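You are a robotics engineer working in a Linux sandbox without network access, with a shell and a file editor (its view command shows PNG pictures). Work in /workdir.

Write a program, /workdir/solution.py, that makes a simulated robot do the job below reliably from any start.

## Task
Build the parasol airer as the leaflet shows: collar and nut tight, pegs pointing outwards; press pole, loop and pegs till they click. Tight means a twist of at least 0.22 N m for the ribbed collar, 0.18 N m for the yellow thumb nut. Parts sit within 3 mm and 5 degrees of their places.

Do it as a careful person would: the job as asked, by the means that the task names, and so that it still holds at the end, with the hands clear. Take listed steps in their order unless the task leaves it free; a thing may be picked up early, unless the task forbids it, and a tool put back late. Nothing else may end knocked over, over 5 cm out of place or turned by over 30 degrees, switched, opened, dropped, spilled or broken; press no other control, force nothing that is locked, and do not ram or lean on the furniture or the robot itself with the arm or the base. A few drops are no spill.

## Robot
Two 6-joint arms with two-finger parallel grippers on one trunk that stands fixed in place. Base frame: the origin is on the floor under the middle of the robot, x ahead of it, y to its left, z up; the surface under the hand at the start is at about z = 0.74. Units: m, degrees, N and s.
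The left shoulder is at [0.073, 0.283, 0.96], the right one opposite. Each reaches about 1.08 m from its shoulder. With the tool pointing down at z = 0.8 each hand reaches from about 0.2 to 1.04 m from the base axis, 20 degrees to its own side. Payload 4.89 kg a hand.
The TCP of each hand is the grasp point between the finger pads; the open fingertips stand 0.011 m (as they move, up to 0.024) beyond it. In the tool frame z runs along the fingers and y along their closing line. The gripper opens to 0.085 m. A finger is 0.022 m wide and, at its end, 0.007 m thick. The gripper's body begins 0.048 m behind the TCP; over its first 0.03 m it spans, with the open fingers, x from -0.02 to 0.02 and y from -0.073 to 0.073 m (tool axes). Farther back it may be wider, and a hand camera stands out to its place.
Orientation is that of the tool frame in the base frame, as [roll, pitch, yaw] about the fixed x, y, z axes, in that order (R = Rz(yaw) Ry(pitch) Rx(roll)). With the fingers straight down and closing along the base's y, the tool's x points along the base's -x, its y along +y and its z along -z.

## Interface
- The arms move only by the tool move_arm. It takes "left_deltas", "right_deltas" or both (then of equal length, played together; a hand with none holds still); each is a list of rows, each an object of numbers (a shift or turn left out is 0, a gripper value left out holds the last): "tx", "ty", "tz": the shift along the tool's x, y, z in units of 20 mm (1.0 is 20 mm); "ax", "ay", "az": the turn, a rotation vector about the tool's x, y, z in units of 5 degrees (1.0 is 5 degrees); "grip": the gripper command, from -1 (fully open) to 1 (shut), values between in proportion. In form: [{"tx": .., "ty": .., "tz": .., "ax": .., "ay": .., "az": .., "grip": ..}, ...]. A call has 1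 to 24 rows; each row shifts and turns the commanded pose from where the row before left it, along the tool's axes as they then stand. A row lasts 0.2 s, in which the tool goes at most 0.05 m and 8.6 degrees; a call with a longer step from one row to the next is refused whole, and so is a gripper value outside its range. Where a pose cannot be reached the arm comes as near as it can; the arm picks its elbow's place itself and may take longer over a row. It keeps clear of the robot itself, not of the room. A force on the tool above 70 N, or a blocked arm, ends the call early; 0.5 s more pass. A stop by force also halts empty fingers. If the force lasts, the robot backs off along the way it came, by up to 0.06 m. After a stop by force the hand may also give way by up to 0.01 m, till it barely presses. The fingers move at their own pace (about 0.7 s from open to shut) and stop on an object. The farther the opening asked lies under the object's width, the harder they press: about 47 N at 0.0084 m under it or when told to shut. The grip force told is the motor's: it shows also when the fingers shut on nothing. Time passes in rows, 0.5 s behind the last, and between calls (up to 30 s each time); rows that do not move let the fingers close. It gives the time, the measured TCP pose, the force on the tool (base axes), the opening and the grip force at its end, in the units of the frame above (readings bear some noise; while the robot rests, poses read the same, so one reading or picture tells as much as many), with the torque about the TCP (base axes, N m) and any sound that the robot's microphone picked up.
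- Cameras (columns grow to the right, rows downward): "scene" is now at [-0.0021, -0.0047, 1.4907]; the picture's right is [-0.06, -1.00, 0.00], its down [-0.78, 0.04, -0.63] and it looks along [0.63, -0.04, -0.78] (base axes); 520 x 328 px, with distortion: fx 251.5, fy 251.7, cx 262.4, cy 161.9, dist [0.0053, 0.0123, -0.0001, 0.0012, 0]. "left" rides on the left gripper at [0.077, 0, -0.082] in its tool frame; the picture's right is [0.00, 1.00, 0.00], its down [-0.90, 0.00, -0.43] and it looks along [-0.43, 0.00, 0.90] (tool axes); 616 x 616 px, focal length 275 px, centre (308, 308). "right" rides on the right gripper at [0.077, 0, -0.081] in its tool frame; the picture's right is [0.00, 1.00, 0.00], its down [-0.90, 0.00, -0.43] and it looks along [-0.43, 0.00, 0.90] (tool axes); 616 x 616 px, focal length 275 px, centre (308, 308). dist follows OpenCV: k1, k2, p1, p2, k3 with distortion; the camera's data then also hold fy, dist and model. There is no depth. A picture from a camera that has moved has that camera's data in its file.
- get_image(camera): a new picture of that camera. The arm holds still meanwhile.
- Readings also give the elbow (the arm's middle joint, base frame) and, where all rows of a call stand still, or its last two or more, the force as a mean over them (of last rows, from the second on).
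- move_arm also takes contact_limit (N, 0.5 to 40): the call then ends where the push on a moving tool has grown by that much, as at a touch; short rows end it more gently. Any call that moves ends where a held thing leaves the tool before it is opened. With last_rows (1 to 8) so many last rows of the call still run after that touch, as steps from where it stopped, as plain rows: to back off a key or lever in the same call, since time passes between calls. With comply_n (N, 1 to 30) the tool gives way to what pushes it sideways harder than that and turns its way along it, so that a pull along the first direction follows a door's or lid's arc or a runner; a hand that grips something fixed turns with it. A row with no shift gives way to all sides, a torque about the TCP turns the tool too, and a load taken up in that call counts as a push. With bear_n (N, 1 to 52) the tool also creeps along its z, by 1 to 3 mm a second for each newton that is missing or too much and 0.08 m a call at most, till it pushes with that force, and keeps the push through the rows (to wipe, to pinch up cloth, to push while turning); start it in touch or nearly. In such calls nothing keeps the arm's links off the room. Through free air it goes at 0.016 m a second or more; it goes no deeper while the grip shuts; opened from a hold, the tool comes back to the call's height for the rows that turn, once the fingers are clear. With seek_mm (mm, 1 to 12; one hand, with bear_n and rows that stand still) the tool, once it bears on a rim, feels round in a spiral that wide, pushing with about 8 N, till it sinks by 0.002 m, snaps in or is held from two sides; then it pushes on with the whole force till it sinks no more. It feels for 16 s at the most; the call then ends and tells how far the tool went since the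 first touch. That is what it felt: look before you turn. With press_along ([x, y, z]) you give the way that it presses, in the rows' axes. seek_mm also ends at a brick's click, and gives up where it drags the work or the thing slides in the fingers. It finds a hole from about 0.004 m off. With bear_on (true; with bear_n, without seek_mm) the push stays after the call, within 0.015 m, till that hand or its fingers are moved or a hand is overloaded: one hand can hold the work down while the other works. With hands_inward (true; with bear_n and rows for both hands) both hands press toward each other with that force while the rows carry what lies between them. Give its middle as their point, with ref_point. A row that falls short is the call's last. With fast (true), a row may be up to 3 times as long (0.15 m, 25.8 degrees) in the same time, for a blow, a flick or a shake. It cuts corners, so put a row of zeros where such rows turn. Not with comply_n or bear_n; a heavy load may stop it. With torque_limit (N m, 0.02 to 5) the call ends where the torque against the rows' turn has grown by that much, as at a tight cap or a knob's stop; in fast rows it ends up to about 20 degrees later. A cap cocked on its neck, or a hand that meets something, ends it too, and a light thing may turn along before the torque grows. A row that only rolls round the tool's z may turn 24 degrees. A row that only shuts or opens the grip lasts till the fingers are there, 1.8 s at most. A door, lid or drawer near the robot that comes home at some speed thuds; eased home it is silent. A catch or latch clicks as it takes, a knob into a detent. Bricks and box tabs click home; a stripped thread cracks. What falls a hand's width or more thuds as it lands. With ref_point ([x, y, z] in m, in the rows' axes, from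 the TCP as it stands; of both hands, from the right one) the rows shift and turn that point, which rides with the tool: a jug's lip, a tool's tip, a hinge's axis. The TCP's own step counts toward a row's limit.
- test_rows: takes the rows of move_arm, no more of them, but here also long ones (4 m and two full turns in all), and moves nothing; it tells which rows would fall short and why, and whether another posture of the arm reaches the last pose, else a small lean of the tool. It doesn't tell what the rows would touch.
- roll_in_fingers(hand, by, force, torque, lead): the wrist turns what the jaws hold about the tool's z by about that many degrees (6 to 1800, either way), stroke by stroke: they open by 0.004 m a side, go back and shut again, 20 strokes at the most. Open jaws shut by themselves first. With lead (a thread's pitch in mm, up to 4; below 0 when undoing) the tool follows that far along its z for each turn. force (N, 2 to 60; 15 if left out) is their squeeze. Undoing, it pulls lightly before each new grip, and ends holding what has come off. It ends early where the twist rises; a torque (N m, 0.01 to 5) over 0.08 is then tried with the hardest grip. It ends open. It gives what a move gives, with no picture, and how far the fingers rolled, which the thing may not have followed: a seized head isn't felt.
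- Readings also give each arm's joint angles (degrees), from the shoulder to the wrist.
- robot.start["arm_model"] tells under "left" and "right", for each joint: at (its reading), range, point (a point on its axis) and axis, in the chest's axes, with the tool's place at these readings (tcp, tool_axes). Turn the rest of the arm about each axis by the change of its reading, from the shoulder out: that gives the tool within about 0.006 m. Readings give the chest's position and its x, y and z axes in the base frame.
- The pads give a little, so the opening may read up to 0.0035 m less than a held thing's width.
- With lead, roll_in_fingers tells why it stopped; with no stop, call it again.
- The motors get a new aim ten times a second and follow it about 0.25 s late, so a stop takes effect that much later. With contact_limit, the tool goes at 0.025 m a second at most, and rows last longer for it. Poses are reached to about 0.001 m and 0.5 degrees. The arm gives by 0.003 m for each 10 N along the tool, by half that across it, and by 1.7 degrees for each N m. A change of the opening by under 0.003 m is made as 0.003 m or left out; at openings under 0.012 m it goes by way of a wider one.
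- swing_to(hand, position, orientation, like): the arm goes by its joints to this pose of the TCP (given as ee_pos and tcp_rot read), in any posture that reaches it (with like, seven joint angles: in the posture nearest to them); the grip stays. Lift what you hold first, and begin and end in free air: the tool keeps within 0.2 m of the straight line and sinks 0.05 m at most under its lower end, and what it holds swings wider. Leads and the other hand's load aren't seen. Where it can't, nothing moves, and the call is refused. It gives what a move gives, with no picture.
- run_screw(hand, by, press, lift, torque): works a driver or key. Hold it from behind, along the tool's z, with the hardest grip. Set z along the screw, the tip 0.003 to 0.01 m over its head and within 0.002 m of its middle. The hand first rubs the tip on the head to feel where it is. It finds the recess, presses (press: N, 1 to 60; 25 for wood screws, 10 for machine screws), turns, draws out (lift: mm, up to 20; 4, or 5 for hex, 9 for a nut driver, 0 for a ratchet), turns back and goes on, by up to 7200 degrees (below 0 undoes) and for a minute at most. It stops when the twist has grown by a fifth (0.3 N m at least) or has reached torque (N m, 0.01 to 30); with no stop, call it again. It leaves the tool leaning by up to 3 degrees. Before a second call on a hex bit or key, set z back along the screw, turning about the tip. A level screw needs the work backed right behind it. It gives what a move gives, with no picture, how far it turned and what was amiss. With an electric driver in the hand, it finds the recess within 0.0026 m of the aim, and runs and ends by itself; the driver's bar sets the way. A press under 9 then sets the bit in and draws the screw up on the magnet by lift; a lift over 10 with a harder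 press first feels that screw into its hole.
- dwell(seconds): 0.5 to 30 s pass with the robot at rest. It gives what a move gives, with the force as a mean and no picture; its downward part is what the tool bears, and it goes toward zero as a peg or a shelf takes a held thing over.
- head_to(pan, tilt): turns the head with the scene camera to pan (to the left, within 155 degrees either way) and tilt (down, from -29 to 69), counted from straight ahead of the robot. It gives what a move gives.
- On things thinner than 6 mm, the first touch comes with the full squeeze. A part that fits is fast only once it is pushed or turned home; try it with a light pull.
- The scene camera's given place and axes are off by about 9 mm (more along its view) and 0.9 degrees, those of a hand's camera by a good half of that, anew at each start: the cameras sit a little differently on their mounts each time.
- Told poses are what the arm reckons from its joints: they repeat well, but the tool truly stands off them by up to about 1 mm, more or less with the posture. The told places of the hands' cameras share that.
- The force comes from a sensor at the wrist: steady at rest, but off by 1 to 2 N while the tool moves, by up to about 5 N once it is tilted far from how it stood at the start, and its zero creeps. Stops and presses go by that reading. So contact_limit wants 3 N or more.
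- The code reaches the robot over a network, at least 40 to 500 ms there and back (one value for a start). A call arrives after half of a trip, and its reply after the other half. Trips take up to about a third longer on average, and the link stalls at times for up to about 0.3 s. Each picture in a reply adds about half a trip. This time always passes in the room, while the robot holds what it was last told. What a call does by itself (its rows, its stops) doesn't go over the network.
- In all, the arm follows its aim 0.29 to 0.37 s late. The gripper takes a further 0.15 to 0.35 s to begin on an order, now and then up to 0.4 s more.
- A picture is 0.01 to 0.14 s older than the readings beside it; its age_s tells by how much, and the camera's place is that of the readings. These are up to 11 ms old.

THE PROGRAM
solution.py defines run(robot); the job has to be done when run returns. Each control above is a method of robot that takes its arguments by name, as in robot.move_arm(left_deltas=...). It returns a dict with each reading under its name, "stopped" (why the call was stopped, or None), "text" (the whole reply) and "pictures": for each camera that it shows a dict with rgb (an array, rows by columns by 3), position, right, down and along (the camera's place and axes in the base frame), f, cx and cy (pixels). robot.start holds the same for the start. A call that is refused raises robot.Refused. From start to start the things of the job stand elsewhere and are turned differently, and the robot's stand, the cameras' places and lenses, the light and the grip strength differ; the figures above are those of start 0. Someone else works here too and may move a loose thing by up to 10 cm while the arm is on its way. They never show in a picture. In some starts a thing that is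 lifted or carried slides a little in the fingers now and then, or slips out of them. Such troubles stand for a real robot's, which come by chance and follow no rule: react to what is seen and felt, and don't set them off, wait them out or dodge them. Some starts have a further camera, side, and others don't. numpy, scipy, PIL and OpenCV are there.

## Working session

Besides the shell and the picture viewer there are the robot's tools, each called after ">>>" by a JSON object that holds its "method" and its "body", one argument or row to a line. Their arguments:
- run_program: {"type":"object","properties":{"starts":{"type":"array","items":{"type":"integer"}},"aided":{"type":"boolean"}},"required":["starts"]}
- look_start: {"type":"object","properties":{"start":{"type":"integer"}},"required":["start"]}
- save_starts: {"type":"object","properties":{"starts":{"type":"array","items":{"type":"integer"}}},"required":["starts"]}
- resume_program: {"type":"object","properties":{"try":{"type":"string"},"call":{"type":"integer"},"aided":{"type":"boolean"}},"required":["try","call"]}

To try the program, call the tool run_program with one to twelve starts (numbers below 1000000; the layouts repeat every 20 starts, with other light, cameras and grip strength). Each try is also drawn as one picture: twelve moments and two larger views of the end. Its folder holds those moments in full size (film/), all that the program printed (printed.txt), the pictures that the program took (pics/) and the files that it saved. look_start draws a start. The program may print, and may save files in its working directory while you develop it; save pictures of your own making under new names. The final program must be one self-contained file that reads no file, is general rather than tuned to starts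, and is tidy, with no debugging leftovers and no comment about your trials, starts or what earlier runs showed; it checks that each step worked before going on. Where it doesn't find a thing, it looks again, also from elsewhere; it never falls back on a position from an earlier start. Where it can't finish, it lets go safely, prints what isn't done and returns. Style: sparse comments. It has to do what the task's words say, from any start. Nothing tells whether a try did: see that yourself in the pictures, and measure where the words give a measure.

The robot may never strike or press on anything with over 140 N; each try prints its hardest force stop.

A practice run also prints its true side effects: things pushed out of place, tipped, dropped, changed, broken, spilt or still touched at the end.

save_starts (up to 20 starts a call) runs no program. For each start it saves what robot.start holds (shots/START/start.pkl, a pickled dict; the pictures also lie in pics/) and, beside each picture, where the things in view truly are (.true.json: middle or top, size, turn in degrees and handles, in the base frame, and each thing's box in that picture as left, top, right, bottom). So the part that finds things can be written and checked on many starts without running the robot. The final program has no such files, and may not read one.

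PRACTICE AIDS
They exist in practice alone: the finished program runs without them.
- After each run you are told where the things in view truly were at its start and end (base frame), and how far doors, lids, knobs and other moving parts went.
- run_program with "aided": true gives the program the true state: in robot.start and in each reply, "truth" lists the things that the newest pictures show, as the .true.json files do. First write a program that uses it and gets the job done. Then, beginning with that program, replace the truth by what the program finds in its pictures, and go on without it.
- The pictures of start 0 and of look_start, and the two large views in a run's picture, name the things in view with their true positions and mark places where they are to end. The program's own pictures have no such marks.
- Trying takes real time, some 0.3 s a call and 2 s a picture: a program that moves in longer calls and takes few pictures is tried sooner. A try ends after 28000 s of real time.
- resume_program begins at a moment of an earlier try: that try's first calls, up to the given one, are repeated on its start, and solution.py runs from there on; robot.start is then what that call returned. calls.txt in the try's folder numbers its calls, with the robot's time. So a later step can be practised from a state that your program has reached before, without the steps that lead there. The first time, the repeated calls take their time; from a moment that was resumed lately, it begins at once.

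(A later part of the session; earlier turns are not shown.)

```bash
cd /workdir/dev; cat m6_move.py m7_survey.py
```

```text
from m5_find import *


# ---------------------------------------------------------------- moving the hands

class Trouble(Exception):
    """A step did not work out; it may be tried again."""


class Hand:
    CHAIN = np.vstack([np.linspace(*np.eye(6)[k:k + 2], n) for k, n in enumerate((4, 4, 5, 12, 12))])
    RADII = np.repeat((0.048, 0.058, 0.06, 0.058, 0.07), (4, 4, 5, 12, 12))

    def __init__(self, start, name):
        self.name, self.side = name, 1 if name == 'left' else -1
        self.arm = Kinematics(start['arm_model'][name], np.array(start['chest position']))
        self.offset, self.load = np.zeros(3), None
        self.read(start)
        self.aim = self.pose
        picture = start['pictures'][name]
        self.told = self.mount = inv(self.pose) @ frame(camera_axes(picture), picture['position'])

    def read(self, reply):
        R = Rotation.from_euler('xyz', reply[self.name + '_tcp_rot'], degrees=True).as_matrix()
        self.pose = frame(R, reply[self.name + '_ee_pos'] + self.offset)
        self.gap, self.squeeze = reply[self.name + '_finger_gap'], reply[self.name + '_grip_force']
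        self.force, self.moment = np.array(reply[self.name + '_ft_force']), np.array(reply[self.name + '_moment'])

    def body(self, T=None, gap=None):
        T = self.pose if T is None else T
        return [Thing('hand', T, gripper(self.gap if gap is None else gap)), Thing('hand', T, CAMERA_HOUSING)]

    def held(self, T=None):
        return [self.load.at((self.pose if T is None else T) @ self.load.pose)] if self.load else []

    def links(self, T, anyhow=False):
        """Balls (x, y, z, radius) that cover the arm from the wrist to the shoulder; None where the arm should not go."""
        q = self.arm.solve(T) if anyhow else self.arm.posture(T)
        if q is None:
            return np.zeros((0, 4)) if anyhow else None
        balls = self.CHAIN @ [apply(T, -0.16 * Z), q['w'], q['p5'], q['p4'], q['elbow'], self.arm.shoulder]
        tool = apply(T, [(0, 0, 0), (0, 0, -0.06), (0.03, 0, -0.12)])
        if not anyhow and np.min(norm(balls[13:, None] - tool) - self.RADII[13:, None]) < 0.085:
            return None
        return np.column_stack([balls, self.RADII])


class Room:
    """What a hand has to keep clear of."""
    FAR, GRID = 0.02, (280, 440, 130)
    BERTH = dict(leaflet=0.004, hand=0.004)

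    def __init__(self, things, board, balls=np.zeros((0, 4))):
        self.board, self.balls = board, balls
        parts = [lifted(apply(t.pose, t.shape.points), self.BERTH.get(t.kind, 0)) for t in things]
        self.points = np.float32(np.vstack(parts + [lifted(apply(board.pose, BOARD_EDGE), 0)]))
        self.tree, self.columns = cKDTree(self.points[::5, :3]), self.points[np.argsort(self.points[:, 1])].T.copy()
        self.filled = np.zeros(self.GRID, bool)
        self.filled.flat[self.cells(self.points[:, :3])] = True
        self.filled[[0, -1]] = self.filled[:, [0, -1]] = self.filled[..., -1] = False

    def cells(self, P):
        cells = ((P - np.float32(self.board.pose[:3, 3] - (0.35, 0.55, 0.02))) * 400).astype(np.int32)
        return np.ravel_multi_index(cells.T, self.GRID, mode='clip')

    def surely_blocks(self, T, gap):
        """A quick first test of a gripper's pose."""
        body = gripper(gap)
        if self.floor(apply(T, body.hull)) < 0.5 * MM:
            return True
        inside = np.vstack([body.points[::3] - 2 * MM * body.skin[::3, 3:], CAMERA_HOUSING.points[::3]])
        return self.filled.ravel()[self.cells(apply(T, inside))].any()

    def floor(self, P):
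        local = apply(inv(self.board.pose), P)
        over = self.board.shape.distance(local * [1, 1, 0]) < 0.002
        return np.min(local[:, 2] + np.where(over, 0, 9 * MM))

    def around(self, thing):
        """The points near a thing, in its own axes, and the berth that each wants."""
        corners, back = apply(thing.pose, thing.shape.hull), np.float32(inv(thing.pose))
        low, high = np.float32(corners.min(0) - self.FAR), np.float32(corners.max(0) + self.FAR)
        x, y, z, _ = near = self.columns[:, slice(*np.searchsorted(self.columns[1], (low[1], high[1])))]
        near = near[:, (x > low[0]) & (x < high[0]) & (z > low[2]) & (z < high[2])]
        P = back[:3, :3] @ near[:3] + back[:3, 3:]
        inside = np.all((P > thing.shape.hull.min(0)[:, None] - self.FAR) & (P < thing.shape.hull.max(0)[:, None] + self.FAR), 0)
        return P[:, inside].T, near[3, inside]

    def gap_to(self, thing):
        least = min(self.FAR, self.floor(apply(thing.pose, thing.shape.hull)))
        if np.all(self.tree.query(apply(thing.pose, thing.shape.centres), distance_upper_bound=0.3)[0] > thing.shape.radii + 0.035):
            return least
        P, berth = self.around(thing)
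        if thing.kind == 'hand':
            berth = berth + 3 * MM * (P[:, 2] < -0.03)
        return np.min(thing.shape.distance(P) - berth, initial=least)

    def clearance(self, hand, T, gap):
        balls = hand.links(T)
        if balls is None:
            return -1
        least = min(np.min(self.tree.query(balls[:, :3], distance_upper_bound=0.12)[0] - balls[:, 3]),
                    np.min(balls[:, 2] - balls[:, 3]) - self.board.pose[2, 3]) - 0.008
        own = np.vstack([balls, lifted(apply(T, [(0, 0, -0.02), (0, 0, -0.07), (0.05, 0, -0.1), (0, 0, -0.12)]), 0.06)])
        least = np.min(norm(own[:, None, :3] - self.balls[:, :3]) - own[:, None, 3] - self.balls[:, 3] - 0.015, initial=least)
        for thing in hand.body(T, gap):
            if least > -0.004:
                least = min(least, self.gap_to(thing))
        return least


class Route:
    """Finds free ways for a hand at an opening, with what it holds."""

    def __init__(self, hand, room, gap, load):
        self.hand, self.room, self.gap, self.load = hand, room, gap, load
        self.ends, self.known, self.berth = [], {}, 0.008
        self.random = np.random.default_rng(0)

    def gaps(self, T):
        return np.array([self.room.clearance(self.hand, T, self.gap),
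                         self.room.gap_to(self.load.at(T @ self.load.pose)) if self.load else Room.FAR])

    def free(self, A, B):
        """Whether the straight way is free; near its ends a way may be as tight as they are."""
        key = A.tobytes(), B.tobytes(), self.berth
            pose, length, degrees = self.hand.arm.between(A, B)
            s, span, free = 0, max(length + 0.15 * np.radians(degrees), 1e-6), True
            while free and s < 1:
                T = pose(s)
                need = np.min([np.maximum(at, -0.004) - 0.001 + 15 * self.berth * norm(T[:3, 3] - E[:3, 3]) for E, at in self.ends], 0)
                gaps = self.gaps(T)
                free, s = np.all(gaps >= np.minimum(need, self.berth)), s + max(gaps.min(), 0.004) / span
            self.known[key] = free

    def raised(self, T, z, back=0.0):
        T = T @ shift(0, 0, -back)
        return shift(0, 0, max(0, z - T[2, 3])) @ T

    def way_out(self, T):
        """Poses from T on, the last of them with open air above it."""
        sky, paths = self.room.board.pose[2, 3] + 0.3, [[T]]
        if self.free(T, self.raised(T, sky)):
            return [T]
        for _ in range(260):
            path = paths[int(len(paths) * self.random.random() ** 0.4)]
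            A, size = path[-1], self.random.choice([0.006, 0.015, 0.03])
            step = size * (self.random.normal(size=3) * [1, 1, 0.5] + 0.5 * Z - self.random.random() * A[:3, 2])
            B = shift(step) @ A @ frame(rotvec(self.random.normal(size=3) * size * self.random.choice([0, 5])))
            if self.free(A, B):
                paths.append(path + [B])
                if self.free(B, self.raised(B, sky)):
                    return paths[-1]
        return None

    def way_over(self, start, goal):
        ways = [[]]
        for z, back in itertools.product(min(start[2, 3], goal[2, 3]) + np.arange(0.03, 0.46, 0.035), (0, 0.05)):
            a, b = self.raised(start, z, back), self.raised(goal, z, back)
            ways += [[a], [b], [a, b], [a, pointing_down((a[:3, 3] + b[:3, 3]) / 2), b]]
            for _ in range(3):
                middle = self.hand.arm.between(a, b)[0](self.random.uniform(0.2, 0.8))
                ways.append([a, shift(self.random.uniform([-0.2, -0.2, 0], [0.08, 0.2, 0.05])) @ middle, b])
        for way in sorted(([start, *way, goal] for way in ways),
                          key=lambda w: sum(norm(b[:3, 3] - a[:3, 3]) + 0.02 for a, b in zip(w, w[1:]))):
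            if all(self.free(a, b) for a, b in zip(way, way[1:])):
                return way
        return None

    def leads_out(self, T):
        self.ends, self.berth = [(T, self.gaps(T))], 0.004
        return self.way_out(T) is not None

    def find(self, start, goal):
        """Waypoints from start to goal, or None."""
        self.ends = [(T, self.gaps(T)) for T in (start, goal)]
        if self.free(start, goal):
            return [goal]
        for self.berth in (0.008, 0.004, 0.004):
            out = self.way_out(start)
            back = out and self.way_out(goal)
            over = back and self.way_over(out[-1], back[-1])
            if over:
                way, k = out[:-1] + over + back[-2::-1], 0
                while k < len(way) - 2:
                    far = next(j for j in range(len(way) - 1, k, -1) if self.free(way[k], way[j]) or j == k + 1)
                    way, k = way[:k + 1] + way[far:], k + 1
                return way[1:]
        log('no route', [e[1] for e in self.ends], pr(start), pr(goal))
        return None


class Rig:
    """The robot's two hands and what they know of the table."""

    def __init__(self, robot):
        self.robot = robot
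        self.left, self.right = self.hands = [Hand(robot.start, name) for name in ('left', 'right')]
        self.board, self.fixed, self.loose, self.built = None, [], [], []
        self.clicked, self.spot, self.failed = False, None, []
        self.random = np.random.default_rng(0)

    def other(self, hand):
        return self.right if hand is self.left else self.left

    def things(self, *without):
        return [t for t in self.fixed + self.built + self.loose if t not in without]

    def room(self, hand):
        other = self.other(hand)
        return Room(self.things() + other.body() + other.held(), self.board, other.links(other.pose, True))

    def call(self, control, **arguments):
        try:
            reply = getattr(self.robot, control)(**arguments)
        except self.robot.Refused as refusal:
            raise Trouble(f'{control} was refused: {refusal}')
        for hand in self.hands:
            hand.read(reply)
        self.clicked |= 'snap' in reply['text']
        for hand in self.hands:
            if hand.load and hand.name + '_deltas' in arguments and 'left the tool' in (reply['stopped'] or ''):
                self.rest(hand)
                self.spot = hand.held()[0].middle
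                raise Trouble(f'the {hand.load.kind} slipped in the fingers')
        return reply

    def play(self, tracks, gap=None, **options):
        """Runs the hands through lists of poses; returns the last reply."""
        count = max(map(len, tracks.values()))
        for k in range(0, count, 24):
            rows = {}
            for hand, poses in tracks.items():
                part = (poses + poses[-1:] * count)[k:min(k + 24, count)]
                rows[hand.name + '_deltas'], hand.aim = rows_along(hand.aim, part), part[-1]
                if gap is not None and k == 0:
                    rows[hand.name + '_deltas'][0]['grip'] = float(np.clip(1 - 2 * gap / OPEN, -1, 1))
            reply = self.call('move_arm', **rows, **options)
            if reply['stopped'] or 'bear_n' in options:
                for hand in tracks:
                    self.rest(hand)
                break
        return reply

    def rest(self, hand):
        """Makes the pose that a hand has its commanded one."""
        self.call('swing_to', hand=hand.name, position=(hand.pose[:3, 3] - hand.offset).tolist(),
                  orientation=Rotation.from_matrix(hand.pose[:3, :3]).as_euler('xyz', degrees=True).tolist())
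        hand.aim = hand.pose

    def track(self, hand, waypoints, step, degrees):
        poses, A = [], hand.aim if apart(hand.aim, hand.pose)[0] < 0.002 else hand.pose
        for B in waypoints:
            pose, length, spin = hand.arm.between(A, B)
            poses += [pose(s) for s in eased(max(length / step, spin / degrees))]
            A = B
        return poses

    def line(self, hand, *waypoints, step=0.02, gap=None, **options):
        return self.play({hand: self.track(hand, waypoints, step, 8)}, gap, **options)

    def grip(self, hand, gap):
        return self.play({hand: [hand.aim]}, gap)

    def travel(self, hand, goal, gap=None, room=None):
        """Takes a hand to a pose by a free way; its fingers close before it leaves, or open once it is there."""
        if gap is not None and gap < hand.gap - 0.002:
            self.grip(hand, gap)
        way = Route(hand, room or self.room(hand), hand.gap, hand.load).find(hand.aim, goal)
        if way is None:
            raise Trouble(f'no free way for the {hand.name} hand')
        step, degrees = (0.045, 13) if hand.load else (0.07, 20)
        reply = self.play({hand: self.track(hand, way, step, degrees)}, fast=True)
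        distance, degrees = apart(hand.pose, goal)
        if reply['stopped'] or distance > 0.004 or degrees > 4:
            self.rest(hand)
            raise Trouble(f'the {hand.name} hand did not arrive')
        if gap is not None and gap > hand.gap + 0.002:
            self.grip(hand, gap)

    def make_room(self, hand, *poses):
        """Parks the other hand as far out as these poses of a hand need."""
        idle = self.other(hand)
        parked = idle.side * (idle.aim[1, 3] - self.board.pose[1, 3])
        for out in (0.42, 0.52, 0.62, 0.7):
            goal = pointing_down(apply(self.board.pose, (-0.1, idle.side * out, 0.27)))
            room = Room(idle.body(goal), self.board, idle.links(goal, True))
            if out > parked - 0.02 and not any(-1 < room.clearance(hand, shift(0, 0, z) @ T, OPEN) < 0.019
                                               for T in (hand.aim, *poses) for z in (0.07, 0.14, 0.22)):
                break
        if apart(idle.aim, goal)[0] > 0.01:
            self.travel(idle, goal)

    def snap(self, hand):
        picture = self.robot.get_image(camera=hand.name)['pictures'][hand.name]
        tool = frame(camera_axes(picture) @ hand.told[:3, :3].T, hand.pose[:3, 3])
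        view = View(picture, tool @ hand.mount, hand.body()[:1] + self.other(hand).body())
        view.picture = picture
        if self.board:
            view.grey = grey_of(view, self.board)
        return view


def looking_at(hand, point, distance, yaw, slant):
    """The tool pose that puts the camera at a distance from a point, slant degrees off the vertical."""
    T = pointing_down((0, 0, 0), yaw, slant - 13.5)
    return shift(point + distance * apply(turn(Z, yaw) @ turn(Y, -slant), Z) - apply(T, hand.mount[:3, 3])) @ T
from m6_move import *


# ---------------------------------------------------------------- getting to know the table

LEVEL = 0.749
KIT = dict(peg=6, arm=6, dish=1, hub=1, disc=1, nut=1, gasket=1, collar=1, loop=1, pole=1)
ROUND_VIEWS = ((0, 3), (-75, 28), (-145, 26), (0, 30), (75, 28), (145, 26))
CLOSE_VIEWS = ((0, 3), (-40, 32), (-115, 30), (115, 30), (40, 32))
SEARCH_SPOTS = ((-0.05, 0.26, 0.1), (-0.05, 0, 0.26), (-0.05, -0.26, 0.1), (-0.05, -0.55, 0.1), (0.1, 0.3, 0.1), (0.1, -0.3, 0.1))


class Survey(Rig):
    def survey(self):
        """Finds the board, corrects both hand cameras, and finds the parts."""
        picture = self.robot.start['pictures']['scene']
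        rough = find_board(View(picture, frame(camera_axes(picture), picture['position'])), LEVEL)[1]
        views = {hand: [] for hand in self.hands}
        for yaw, slant in ROUND_VIEWS:
            goals = {h: looking_at(h, apply(rough, (-0.03, h.side * 0.23, 0)), 0.32, yaw, slant) for h in self.hands}
            self.play({h: self.track(h, [goals[h]], 0.09, 22) for h in self.hands}, fast=True)
            for hand in self.hands:
                views[hand].append(self.snap(hand))
        places = [self.correct(hand, views[hand], rough) for hand in self.hands]
        origin = self.left.arm.between(*places)[0](0.5)
        self.board = Thing('board', origin)
        for hand, place in zip(self.hands, places):
            hand.offset = origin[:3, 3] - place[:3, 3]
            hand.pose, hand.aim = shift(hand.offset) @ hand.pose, shift(hand.offset) @ hand.aim
            for view in views[hand]:
                view.pose = origin @ inv(place) @ view.pose
                view.grey = grey_of(view, self.board)
        self.built, self.fixed = [Thing('foot', origin)], [Thing('racks', origin)]
        both = views[self.left] + views[self.right]
        self.fixed.append(find_leaflet(both, self.board, self.things()))
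        for kind, count in KIT.items():
            side = dict(peg=1, arm=1, pole=0).get(kind, -1)
            low, high = origin[:3, 3] + [(-0.27, -0.47 if side < 0 else -0.13, -0.014), (0.2, 0.47 if side > 0 else 0.13, 0.1)]
            self.loose += find(views[self.left if side > 0 else self.right] if side else both, kind, count, low, high, self.things(), self.board)

    def correct(self, hand, views, rough):
        """Corrects a hand camera's mount from its views; returns where they put the board."""
        pads = Thing('pads', np.eye(4), pad_edges(hand.gap))
        mean = dict(views[0].picture, rgb=np.uint8(np.mean([v.rgb for v in views], 0)))
        mount = place_on_fingers(mean, hand.mount, pads)
        for view in views:
            view.pose = view.pose @ inv(hand.mount) @ mount
        foot = fit(views, Thing('foot', rough), slack((20, 20, 3), 0.01), searches=4)
        board = fit(views, Thing('board', foot.pose), slack((4, 4, 2), (0.01, 0.01, 3)), [foot], pivot=foot.middle, searches=3)
        change, move = calibrate(views, View(mean, mount), pads, [Thing(kind, board.pose) for kind in ('foot', 'racks', 'board')])
        hand.mount = mount @ change
        return move @ board.pose

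    def views_of(self, point, rounds, distance=0.25):
        """Pictures of a point from as many of these sides (yaw, slant) as the nearer hand can get to."""
        hand = self.left if point[1] > self.board.pose[1, 3] + 0.03 else self.right
        self.make_room(hand, looking_at(hand, point, distance, 0, 0))
        room, views = self.room(hand), []
        for yaw, slant in rounds:
            poses = (looking_at(hand, point, distance + more, yaw, slant) for more in (0, 0.05, 0.1, 0.15))
            goal = next((T for T in poses if room.clearance(hand, T, OPEN) > 0.015 and T[2, 3] > self.board.pose[2, 3] + 0.1), None)
            if goal is not None:
                with contextlib.suppress(Trouble):
                    self.travel(hand, goal, OPEN, room)
                    views.append(self.snap(hand))
        return views

    def missing(self, kind):
        return KIT[kind] - sum(t.kind == kind for t in self.built + [t for t in self.loose if is_sure(t)])

    def look_again(self, point, height=0.1):
        """Looks closely at a part of the table: checks what is known there, and finds what is not."""
        point = np.array([*point[:2], self.board.pose[2, 3]])
        offset = self.random.uniform(-15, 15)
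        views = self.views_of(point, [(yaw + offset, slant) for yaw, slant in CLOSE_VIEWS])
        if len(views) < 3:
            return
        low, high = point - (0.2, 0.2, 0.014), point + (0.2, 0.2, height)
        self.follow_airer(views)
        for thing in [t for t in self.loose if np.all(np.abs(t.middle - point)[:2] < 0.17)]:
            others = self.things(thing)
            seen = levelled(views, settle(views, thing, others, 1.2, 3, limit=400), others, point[2])
            log('again', thing.kind, rel(self, seen.pose), '%.2f -> %.2f seen %.0f moved %.1f' % (thing.merit, seen.merit, seen.seen, 1000 * apart(seen.pose, thing.pose)[0]))
            if seen.seen > 60 or not is_sure(thing):
                self.loose.remove(thing)
                self.loose += [seen] * is_sure(seen)
        for kind in KIT:
            count = self.missing(kind)
            if count > 0:
                doubtful = [t for t in self.loose if t.kind == kind and not is_sure(t)]
                found = find(views, kind, count, low, high, self.things(), self.board)
                log('found', kind, [rel(self, t.pose) + ' %.2f' % t.merit for t in found])
                self.loose = [t for t in self.loose if t not in doubtful] + sorted(doubtful + found, key=lambda t: -t.merit)[:count]
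        draw(self, 'again', views[0], [t for t in self.loose if norm(t.middle - point) < 0.25], size=880)

    def search(self, kinds):
        """Goes over the table until the parts of these kinds have all been seen well."""
        for x, y, height in SEARCH_SPOTS:
            if any(self.missing(kind) > 0 for kind in kinds):
                self.look_again(apply(self.board.pose, (x, y, 0)), height)

    def follow_airer(self, views):
        """Finds the airer anew if it does not stand where it stood."""
        airer = self.built[0].carrying(self.built)
        seen = fit(views, airer, slack((2, 2, 0.1), (0.01, 0.01, 2)), self.fixed, limit=120)
        log('airer', difference(airer.pose, seen.pose, self.board.pose, airer.middle), '%.2f %.0f' % (seen.support, seen.seen))
        if seen.seen > 300 and seen.support < 0.3:
            starts = [airer.at(shift(x, y, 0) @ airer.pose) for x, y in itertools.product(np.arange(-0.1, 0.11, 0.025), repeat=2)]
            best = max((fit(views[:2], t, slack((10, 10, 0.1), (0.01, 0.01, 6)), searches=3, limit=40) for t in starts), key=lambda t: t.support)
            best = best_fit(views, best, slack((2, 2, 0.1), (0.01, 0.01, 8)), self.fixed, limit=120)
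            log('airer moved?', difference(airer.pose, best.pose, self.board.pose, airer.middle), '%.2f' % best.support)
            if best.support > seen.support + 0.15:
                self.move_built(best.pose @ inv(airer.pose), self.built)

    def move_built(self, move, things):
        for thing in things:
            thing.pose = move @ thing.pose
```

```bash
cd /workdir/dev; cat m8_grasp.py m9_handle.py
```

```text
from m7_survey import *


# ---------------------------------------------------------------- ways to hold the parts

class Grasp:
    """The tool's pose in a part's axes, the part's width there, and what speaks against holding it so."""

    def __init__(self, pose, width, cost, clear=None):
        self.pose, self.width, self.cost, self.clear = pose, width, cost, clear

    def spares(self, shape):
        """Whether the pads alone touch the part."""
        if self.clear is None:
            P = apply(inv(self.pose), shape.points)
            self.clear = min(gripper(min(self.width + gap, OPEN)).distance(P).min() for gap in (0.005, 0.016)) > 1.5 * MM
        return self.clear


def pinches(points, closing, width, depths, tilts=(0,), spins=(0,), cost=lambda point, tilt, camera: 0):
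    """Grasps from above whose fingertips pass a point by a depth (mm), the approach tilted about the closing line."""
    grasps = []
    for point, tilt, depth, side, spin in itertools.product(points, tilts, depths, (1, -1), spins):
        z = rotvec(closing * np.radians(tilt)) @ -Z
        pose = axes(z, side * closing, np.array(point) * MM + z * (depth * MM - fingertip(width * MM)))
        grasps.append(Grasp(turn(Z, spin) @ pose, width * MM, 0.15 * depths.index(depth) + cost(point, tilt, pose[:3, 0]), True))
    return grasps


def across(width, height, depths, step=15):
    return pinches([(0, 0, height / 2)], Y, width, depths, spins=range(0, 180, step))


TILTS = (0, 20, -20, 40, -40)
FITTING = dict(
    dish=pinches([(0, 69.4, 12)], Y, 3.6, (6, 3), spins=range(0, 360, 15)),
    gasket=across(57.4, 4.7, (4.5, 1.2)), collar=across(58.5, 15.8, (5, 2)), hub=across(57.4, 22.2, (3, 0), 10),
    disc=across(57, 8.8, (3.4, 2)), nut=across(31.5, 14, (4.5, 2)),
    pole=pinches([(0, 0, z) for z in (60, 75, 90, 105)], X, 16, (6, 3, 0), (45, -45, 55, -55), (0, 60, 120),
                 lambda point, tilt, camera: abs(point[2] - 100) / 40),
    arm=pinches([(x, 0, 5.75) for x in range(14, 95, 8)], Y, 10, (7, 4, 2), TILTS,
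                cost=lambda point, tilt, camera: abs(point[0] - 18) / 40 + abs(tilt) / 60 + 0.8 * (camera[0] > 0)),
    peg=pinches([(3, 0, 6)], Y, 13.6, (4.5, 3), TILTS, cost=lambda point, tilt, camera: abs(tilt) / 60 + 0.5 * (camera[0] > 0)),
    loop=pinches([(0, 0, 29.5)], Y, 5.8, (12, 8, 4), TILTS[:3], cost=lambda point, tilt, camera: abs(tilt) / 15))


def found_grasps(thing):
    """Grasps on a part as it lies, wherever two opposite faces of it can meet the pads."""
    shape, upward, grasps = thing.shape, thing.pose[2, :3], []
    spins = (0, 90) if thing.kind in ('arm', 'peg') else (0, 60, 120) if thing.kind == 'pole' else range(0, 180, 30)
    for face, skew, tilt in itertools.product([Z] + [turn(Z, spin)[:3, 0] for spin in spins], (0, 13, -13, 26, -26), TILTS + (55, -55)):
        level = unit(cross(face, upward))
        closing = rotvec(level * np.radians(skew)) @ face
        if abs(face @ upward) > 0.9 or abs(closing @ upward) > 0.6:
            continue
        widest = 0.018 if thing.kind == 'peg' and abs(face[1]) > 0.5 else 0.078
        T = axes(rotvec(closing * np.radians(tilt)) @ cross(closing, level), closing)
        Q = np.column_stack([shape.points @ T[:3, :3], shape.skin[:, 3:] @ face, shape.points @ face])
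        for x in np.arange(Q[:, 0].min() - 0.001, Q[:, 0].max() + 0.001, max(0.003, np.ptp(Q[:, 0]) / 22)):
            slab = Q[np.abs(Q[:, 0] - x) < 0.012]
            for tip in slab[:, 2].min() + np.array([5, 7.5, 10, 13, 17]) * MM:
                outer = slab[slab[:, 2] < tip + 0.5 * MM]
                q = outer[(outer[:, 2] < tip - 2.2 * MM) & (np.abs(outer[:, 0] - x) < 0.009)]
                if len(q) < 4 or np.ptp(q[:, 4]) < np.ptp(outer[:, 4]) - 0.3 * MM:
                    continue
                low, high = outer[:, 1].min(), outer[:, 1].max()
                a, b = q[(q[:, 1] < low + 1.3 * MM) & (q[:, 3] < -0.85), 0], q[(q[:, 1] > high - 1.3 * MM) & (q[:, 3] > 0.85), 0]
                touch, width = min(len(a), len(b)) * shape.spacing ** 2, high - low
                if touch > 15 and 0.003 < width < widest and max(a.min(), b.min()) < min(a.max(), b.max()) + 0.1 * width:
                    pose = T @ shift(x, (low + high) / 2, tip - fingertip(width))
                    cost = abs(skew) / 18 + max(0, 1 - touch / 110) + ((np.r_[a, b].mean() - x) / 0.007) ** 2 + 0.8 * (width > 0.07)
                    grasps += [Grasp(pose @ turn(Z, side), width, cost) for side in (0, 180)]
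    return grasps


BACK_OFF = 0.05
PLAY_IN, PLAY_OUT = (16, 11, 7), (10, 6)


def awkwardness(hand, T):
    q = hand.arm.posture(T)
    if q is None:
        return np.inf
    return (angle(T[:3, 2], -Z) / 50) ** 2 + 0.3 * (q['roll'] / 150) ** 4 + 0.3 * ((q['bend'] - 90) / 60) ** 4 + 0.5 * (q['pitch'] / 100) ** 4


class Hold:
    """A hand with a grasp on a part that is at a pose in a room; its opening is known once it has been checked."""

    def __init__(self, hand, grasp, part, room, plays, cost=0.0, rise=0.0):
        self.hand, self.grasp, self.part, self.room, self.plays, self.rise = hand, grasp, part, room, plays, rise
        self.tool, self.opening, self.checked = part.pose @ grasp.pose, None, False
        self.cost = cost + awkwardness(hand, self.tool)

    def check(self):
        """Finds the widest opening that leaves room about the fingers, and adds a cost for tightness."""
        if not self.checked:
            self.checked, best = True, np.inf
            shut = self.room.clearance(self.hand, self.tool, self.grasp.width) if self.grasp.spares(self.part.shape) else 0
            if self.rise and shut > 0.7 * MM:
                shut = min(shut, *(self.room.clearance(self.hand, shift(0, 0, self.rise * k) @ self.tool, self.grasp.width) for k in (0.5, 1)))
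            for k, play in enumerate(self.plays):
                gap, least = min(self.grasp.width + play * MM, OPEN), shut
                for back in (0, 0.012, 0.03, BACK_OFF):
                    if least > 0.7 * MM:
                        least = min(least, self.room.clearance(self.hand, self.tool @ shift(0, 0, -back), gap))
                cost = 0.3 * k + 0.3 * max(0, 3 - least / MM)
                if least > 0.7 * MM and cost < best:
                    self.opening, best = gap, cost
                if best <= 0.3 * (k + 1):
                    break
            self.cost += best
        return self.cost < np.inf

    def load(self):
        return self.part.at(inv(self.grasp.pose))

    def lift(self):
        """The pose to which the part is raised straight, before it is carried off."""
        if self.rise:
            return shift(0, 0, self.rise) @ self.tool
        T, need = self.tool, min(self.room.clearance(self.hand, self.tool, self.grasp.width), 0.003)
        for k in range(1, 9):
            higher = shift(0, 0, 0.004 * k) @ self.tool
            if self.room.clearance(self.hand, higher, self.grasp.width) < need:
                break
            T = higher
        return T

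    def is_reachable(self):
        """Whether the hand can get there and away again."""
        if not (Route(self.hand, self.room, self.opening, None).leads_out(self.tool @ shift(0, 0, -BACK_OFF))
                and Route(self.hand, self.room, self.grasp.width, self.load()).leads_out(self.lift())):
            self.cost = np.inf
        return self.cost < np.inf


def best_holds(holds, count, patience=200):
    good = []
    for hold in sorted((h for h in holds if h.cost < np.inf), key=lambda h: h.cost)[:patience]:
        if len(good) >= count and hold.cost > sorted(h.cost for h in good)[count - 1]:
            break
        if hold.check():
            good.append(hold)
    return sorted(good, key=lambda h: h.cost)[:count]


def first_reachable(holds):
    return next((hold for hold in best_holds(holds, 6) if hold.is_reachable()), None)


def pick_holds(hands, thing, room, grasps):
    centre = thing.shape.points.mean(0)
    grasps = [g for g in grasps if g.clear is not False and thing.pose[2, :3] @ g.pose[:3, 2] < -0.4]
    grasps = [g for g in grasps if not room.surely_blocks(thing.pose @ g.pose, min(g.width + 0.007, OPEN))]
    return [Hold(hand, g, thing, room, PLAY_IN, g.cost + 3 * max(0, -hand.side * thing.middle[1] - 0.05) + 8 * norm(g.pose[:3, 3] - centre))
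            for hand in hands for g in grasps]


def grips_agree(giving, taking, spare=0.014):
    """Whether a second hand can come to its grasp and the first can let go, without touching each other."""
    if angle(giving.pose[:3, 2], taking.pose[:3, 2]) < 60:
        return False
    bodies = [Thing('hand', giving.pose, shape) for shape in (gripper(giving.width + spare), gripper(giving.width), CAMERA_HOUSING)]
    for back, shape in itertools.product((0, 0.025), (gripper(taking.width + spare), gripper(taking.width), CAMERA_HOUSING)):
        P = apply(taking.pose @ shift(0, 0, -back), shape.points[::3])
        if min(body.distance(P).min() for body in bodies) < 0.005:
            return False
    return True


def meetings(giver, giving, taker, taking, spots):
    """Poses of a part in the air for passing it from hand to hand, the easiest first."""
    across = (giving.pose[:3, 2] - taking.pose[:3, 2]) * taker.side
    middle = (giving.pose[:3, 3] + taking.pose[:3, 3]) / 2
    down = giving.pose[:3, 2] + taking.pose[:3, 2] + 1e-3 * giving.pose[:3, 0]
    found, level = [], axes(-Z, Y) @ inv(axes(down, across, middle))
    for yaw, spin in itertools.product((0, 25, -25, 50, -50), range(0, 360, 20)):
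        turned = turn(Z, yaw) @ turn(Y, spin) @ level
        if max(turned[2, :3] @ g.pose[:3, 2] for g in (giving, taking)) < 0.1:
            for cost, spot in spots:
                part = shift(spot) @ turned
                found.append((cost + awkwardness(giver, part @ giving.pose) + awkwardness(taker, part @ taking.pose), part))
    return [pair for pair in sorted(found, key=lambda pair: pair[0]) if pair[0] < np.inf]
from m8_grasp import *


# ---------------------------------------------------------------- planning how to take a part

def cheapest(options):
    return sorted((o for o in options if o[0] < np.inf), key=lambda o: o[0])


def varied(holds):
    """The best few of the holds at each place on the part."""
    places = {}
    for hold in holds:
        places.setdefault(tuple(np.round(hold.grasp.pose[:3, 3] / 0.02)), []).append(hold)
    return [hold for group in places.values() for hold in best_holds(group, 2, 20)]


class Planner(Survey):
    def wary(self, holds):
        """Adds a cost to holds that are like one that has failed."""
        for hold, (hand, tool) in itertools.product(holds, self.failed):
            if hold.hand is hand and norm(hold.tool[:3, 3] - tool[:3, 3]) < 0.008 and np.abs(hold.tool - tool).max() < 0.25:
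                hold.cost += 1.2
        return holds

    def picks(self, thing, also=(), without=(), fitting=False):
        thing.grasps = thing.grasps or ([] if fitting else found_grasps(thing))
        room = Room(self.things(thing, *without) + list(also), self.board)
        return self.wary(pick_holds(self.hands, thing, room, FITTING[thing.kind] + ([] if fitting or thing.kind == 'dish' else thing.grasps)))

    def fits(self, goals):
        room = Room(self.things(), self.board)
        return self.wary([Hold(hand, g, goal, room, PLAY_OUT, g.cost + goal.cost, goal.hover)
                          for hand in self.hands for goal in goals for g in FITTING[goal.kind]])

    def plan(self, things, goals):
        """The holds in turn that bring one of the things to one of the goals most easily, or None."""
        fitting, fits, others = [p for thing in things for p in self.picks(thing, fitting=True)], self.fits(goals), None
        for _ in range(6):
            cost, way = self.direct(fitting, fits)
            if cost > 4.5:
                others = others or [self.picks(thing) for thing in things]
                good = [p for holds in others for hand in self.hands for p in varied([h for h in holds if h.hand is hand])]
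                way = self.passed(good, fits, cost) or way
            if way is None or (way[0].is_reachable() and way[-1].is_reachable()):
                return way
        return None

    def direct(self, picks, fits):
        alike, best = {}, (np.inf, None)
        for f in fits:
            alike.setdefault((f.hand, f.grasp), []).append(f)
        for cost, p, f in cheapest((p.cost + f.cost, p, f) for p in picks for f in alike.get((p.hand, p.grasp), ()))[:1500]:
            if cost > best[0]:
                break
            if p.check() and f.check():
                best = min(best, (p.cost + f.cost + apart(p.tool, f.tool)[1] / 900, [p, f]), key=lambda way: way[0])
        return best

    def passed(self, picks, fits, limit=np.inf):
        """The best way that passes the part from one hand to the other, if it costs less than limit."""
        best, agree, met = None, {}, {}
        for cost, p, f in cheapest((p.cost + f.cost + 1.5, p, f) for p in picks for f in fits if f.hand is not p.hand)[:8000]:
            if cost > limit or len(met) > 25:
                break
            if (p.grasp, f.grasp) not in agree:
                agree[p.grasp, f.grasp] = grips_agree(p.grasp, f.grasp)
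            if agree[p.grasp, f.grasp] and f.check() and p.cost + f.cost + 1.5 < limit:
                if (p, f.grasp) not in met:
                    met[p, f.grasp] = self.meeting(p, f)
                if met[p, f.grasp]:
                    best, limit = [p, *met[p, f.grasp], f], p.cost + f.cost + 1.5
        return best

    def meeting(self, giving, taking):
        room = giving.room
        spots = [(4 * z + 0.3 * (y < 0), apply(self.board.pose, (-0.06, y, z))) for y in (0.24, -0.24) for z in (0.1, 0.15, 0.2, 0.27)]
        for _, pose in meetings(giving.hand, giving.grasp, taking.hand, taking.grasp, spots)[:80]:
            give, take = holds = [Hold(h.hand, h.grasp, giving.part.at(pose), room, ()) for h in (giving, taking)]
            if any(np.abs(h.tool - tool).max() < 0.03 for h in holds for _, tool in self.failed):
                continue
            if room.gap_to(give.part) > 0.015 and all(room.clearance(h.hand, h.tool @ shift(0, 0, -back), h.grasp.width + 0.014) > 0.012
                                                      for h in holds for back in (0, BACK_OFF)):
                a, b = give.hand.links(give.tool), take.hand.links(take.tool)
                if np.min(norm(a[:, None, :3] - b[:, :3]) - a[:, None, 3] - b[:, 3]) > 0.04:
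                    give.opening, take.opening = (h.grasp.width + 0.014 for h in holds)
                    return holds
        return None

    def resting_place(self, hand, grasp, thing):
        """A hold that lays a part down where there is most room about it."""
        room = Room(self.things(thing), self.board)
        spots = apply(self.board.pose, lifted(np.mgrid[-0.15:0.08:0.02, -0.34:0.35:0.02].reshape(2, -1).T, 0))
        flat = cKDTree(room.points[::5, :2])
        space = np.minimum(flat.query(spots[:, :2])[0], norm(spots - self.built[0].pose[:3, 3]) - 0.19)
        space = np.minimum(space, 0.07) - [0.03 * any(h.arm.posture(pointing_down(p + (0.04, 0, 0.06))) is None for h in self.hands) for p in spots]
        rests, odds = resting(thing.shape)
        hanging = frame((pointing_down((0, 0, 0)) @ inv(grasp.pose))[:3, :3]) @ shift(-thing.shape.middle)
        lowest = apply(hanging, np.vstack([thing.shape.hull, apply(grasp.pose, gripper(grasp.width).hull)]))[:, 2].min()
        ways = [(0.01 * angle(T[2, :3], thing.pose[2, :3]), T) for T in rests[odds > 0.04]] + [(3, shift(0, 0, -lowest) @ hanging)]
        holds = []
        for k, (cost, T), yaw in itertools.product(np.argsort(0.02 * norm(spots[:, :2] - (0.3, 0)) - space)[:12:2], ways, range(0, 360, 30)):
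            part = thing.at(shift(spots[k] + 2 * MM * Z) @ turn(Z, yaw) @ T)
            if part.pose[2, :3] @ grasp.pose[:3, 2] < -0.4:
                near = flat.query(apply(part.pose, part.shape.points[::40])[:, :2])[0].min()
                holds.append(Hold(hand, grasp, part, room, PLAY_IN, cost - 40 * min(near, 0.05) if near > 0.008 else np.inf))
        return first_reachable(self.wary(holds))

    def aside(self, thing):
        """The holds that take a thing and lay it down elsewhere, or None."""
        for pick in best_holds(self.picks(thing), 6):
            lay = pick.is_reachable() and self.resting_place(pick.hand, pick.grasp, thing)
            if lay:
                return [pick, lay]
        return None

    def hardship(self, thing, also, without):
        costs = [hold.cost for hold in best_holds(self.picks(thing, also, without), 6)]
        return np.mean(costs + [6] * (6 - len(costs)))

    def blockers(self, thing):
        """The loose things that keep the fingers from a thing."""
        near = sorted((t for t in self.loose if t is not thing and norm(t.middle - thing.middle) < 0.17),
                      key=lambda t: t.distance(apply(thing.pose, thing.shape.points[::9])).min())
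        hold = near and first_reachable(self.picks(thing, without=near))
        if not hold:
            return []
        poses = [hold.tool @ shift(0, 0, -back) for back in (0, 0.02, BACK_OFF)] + [hold.lift()]
        return [t for t in near if any(Room([t], self.board).clearance(hold.hand, T, hold.opening) < 0.7 * MM for T in poses)] or near[:2]
```

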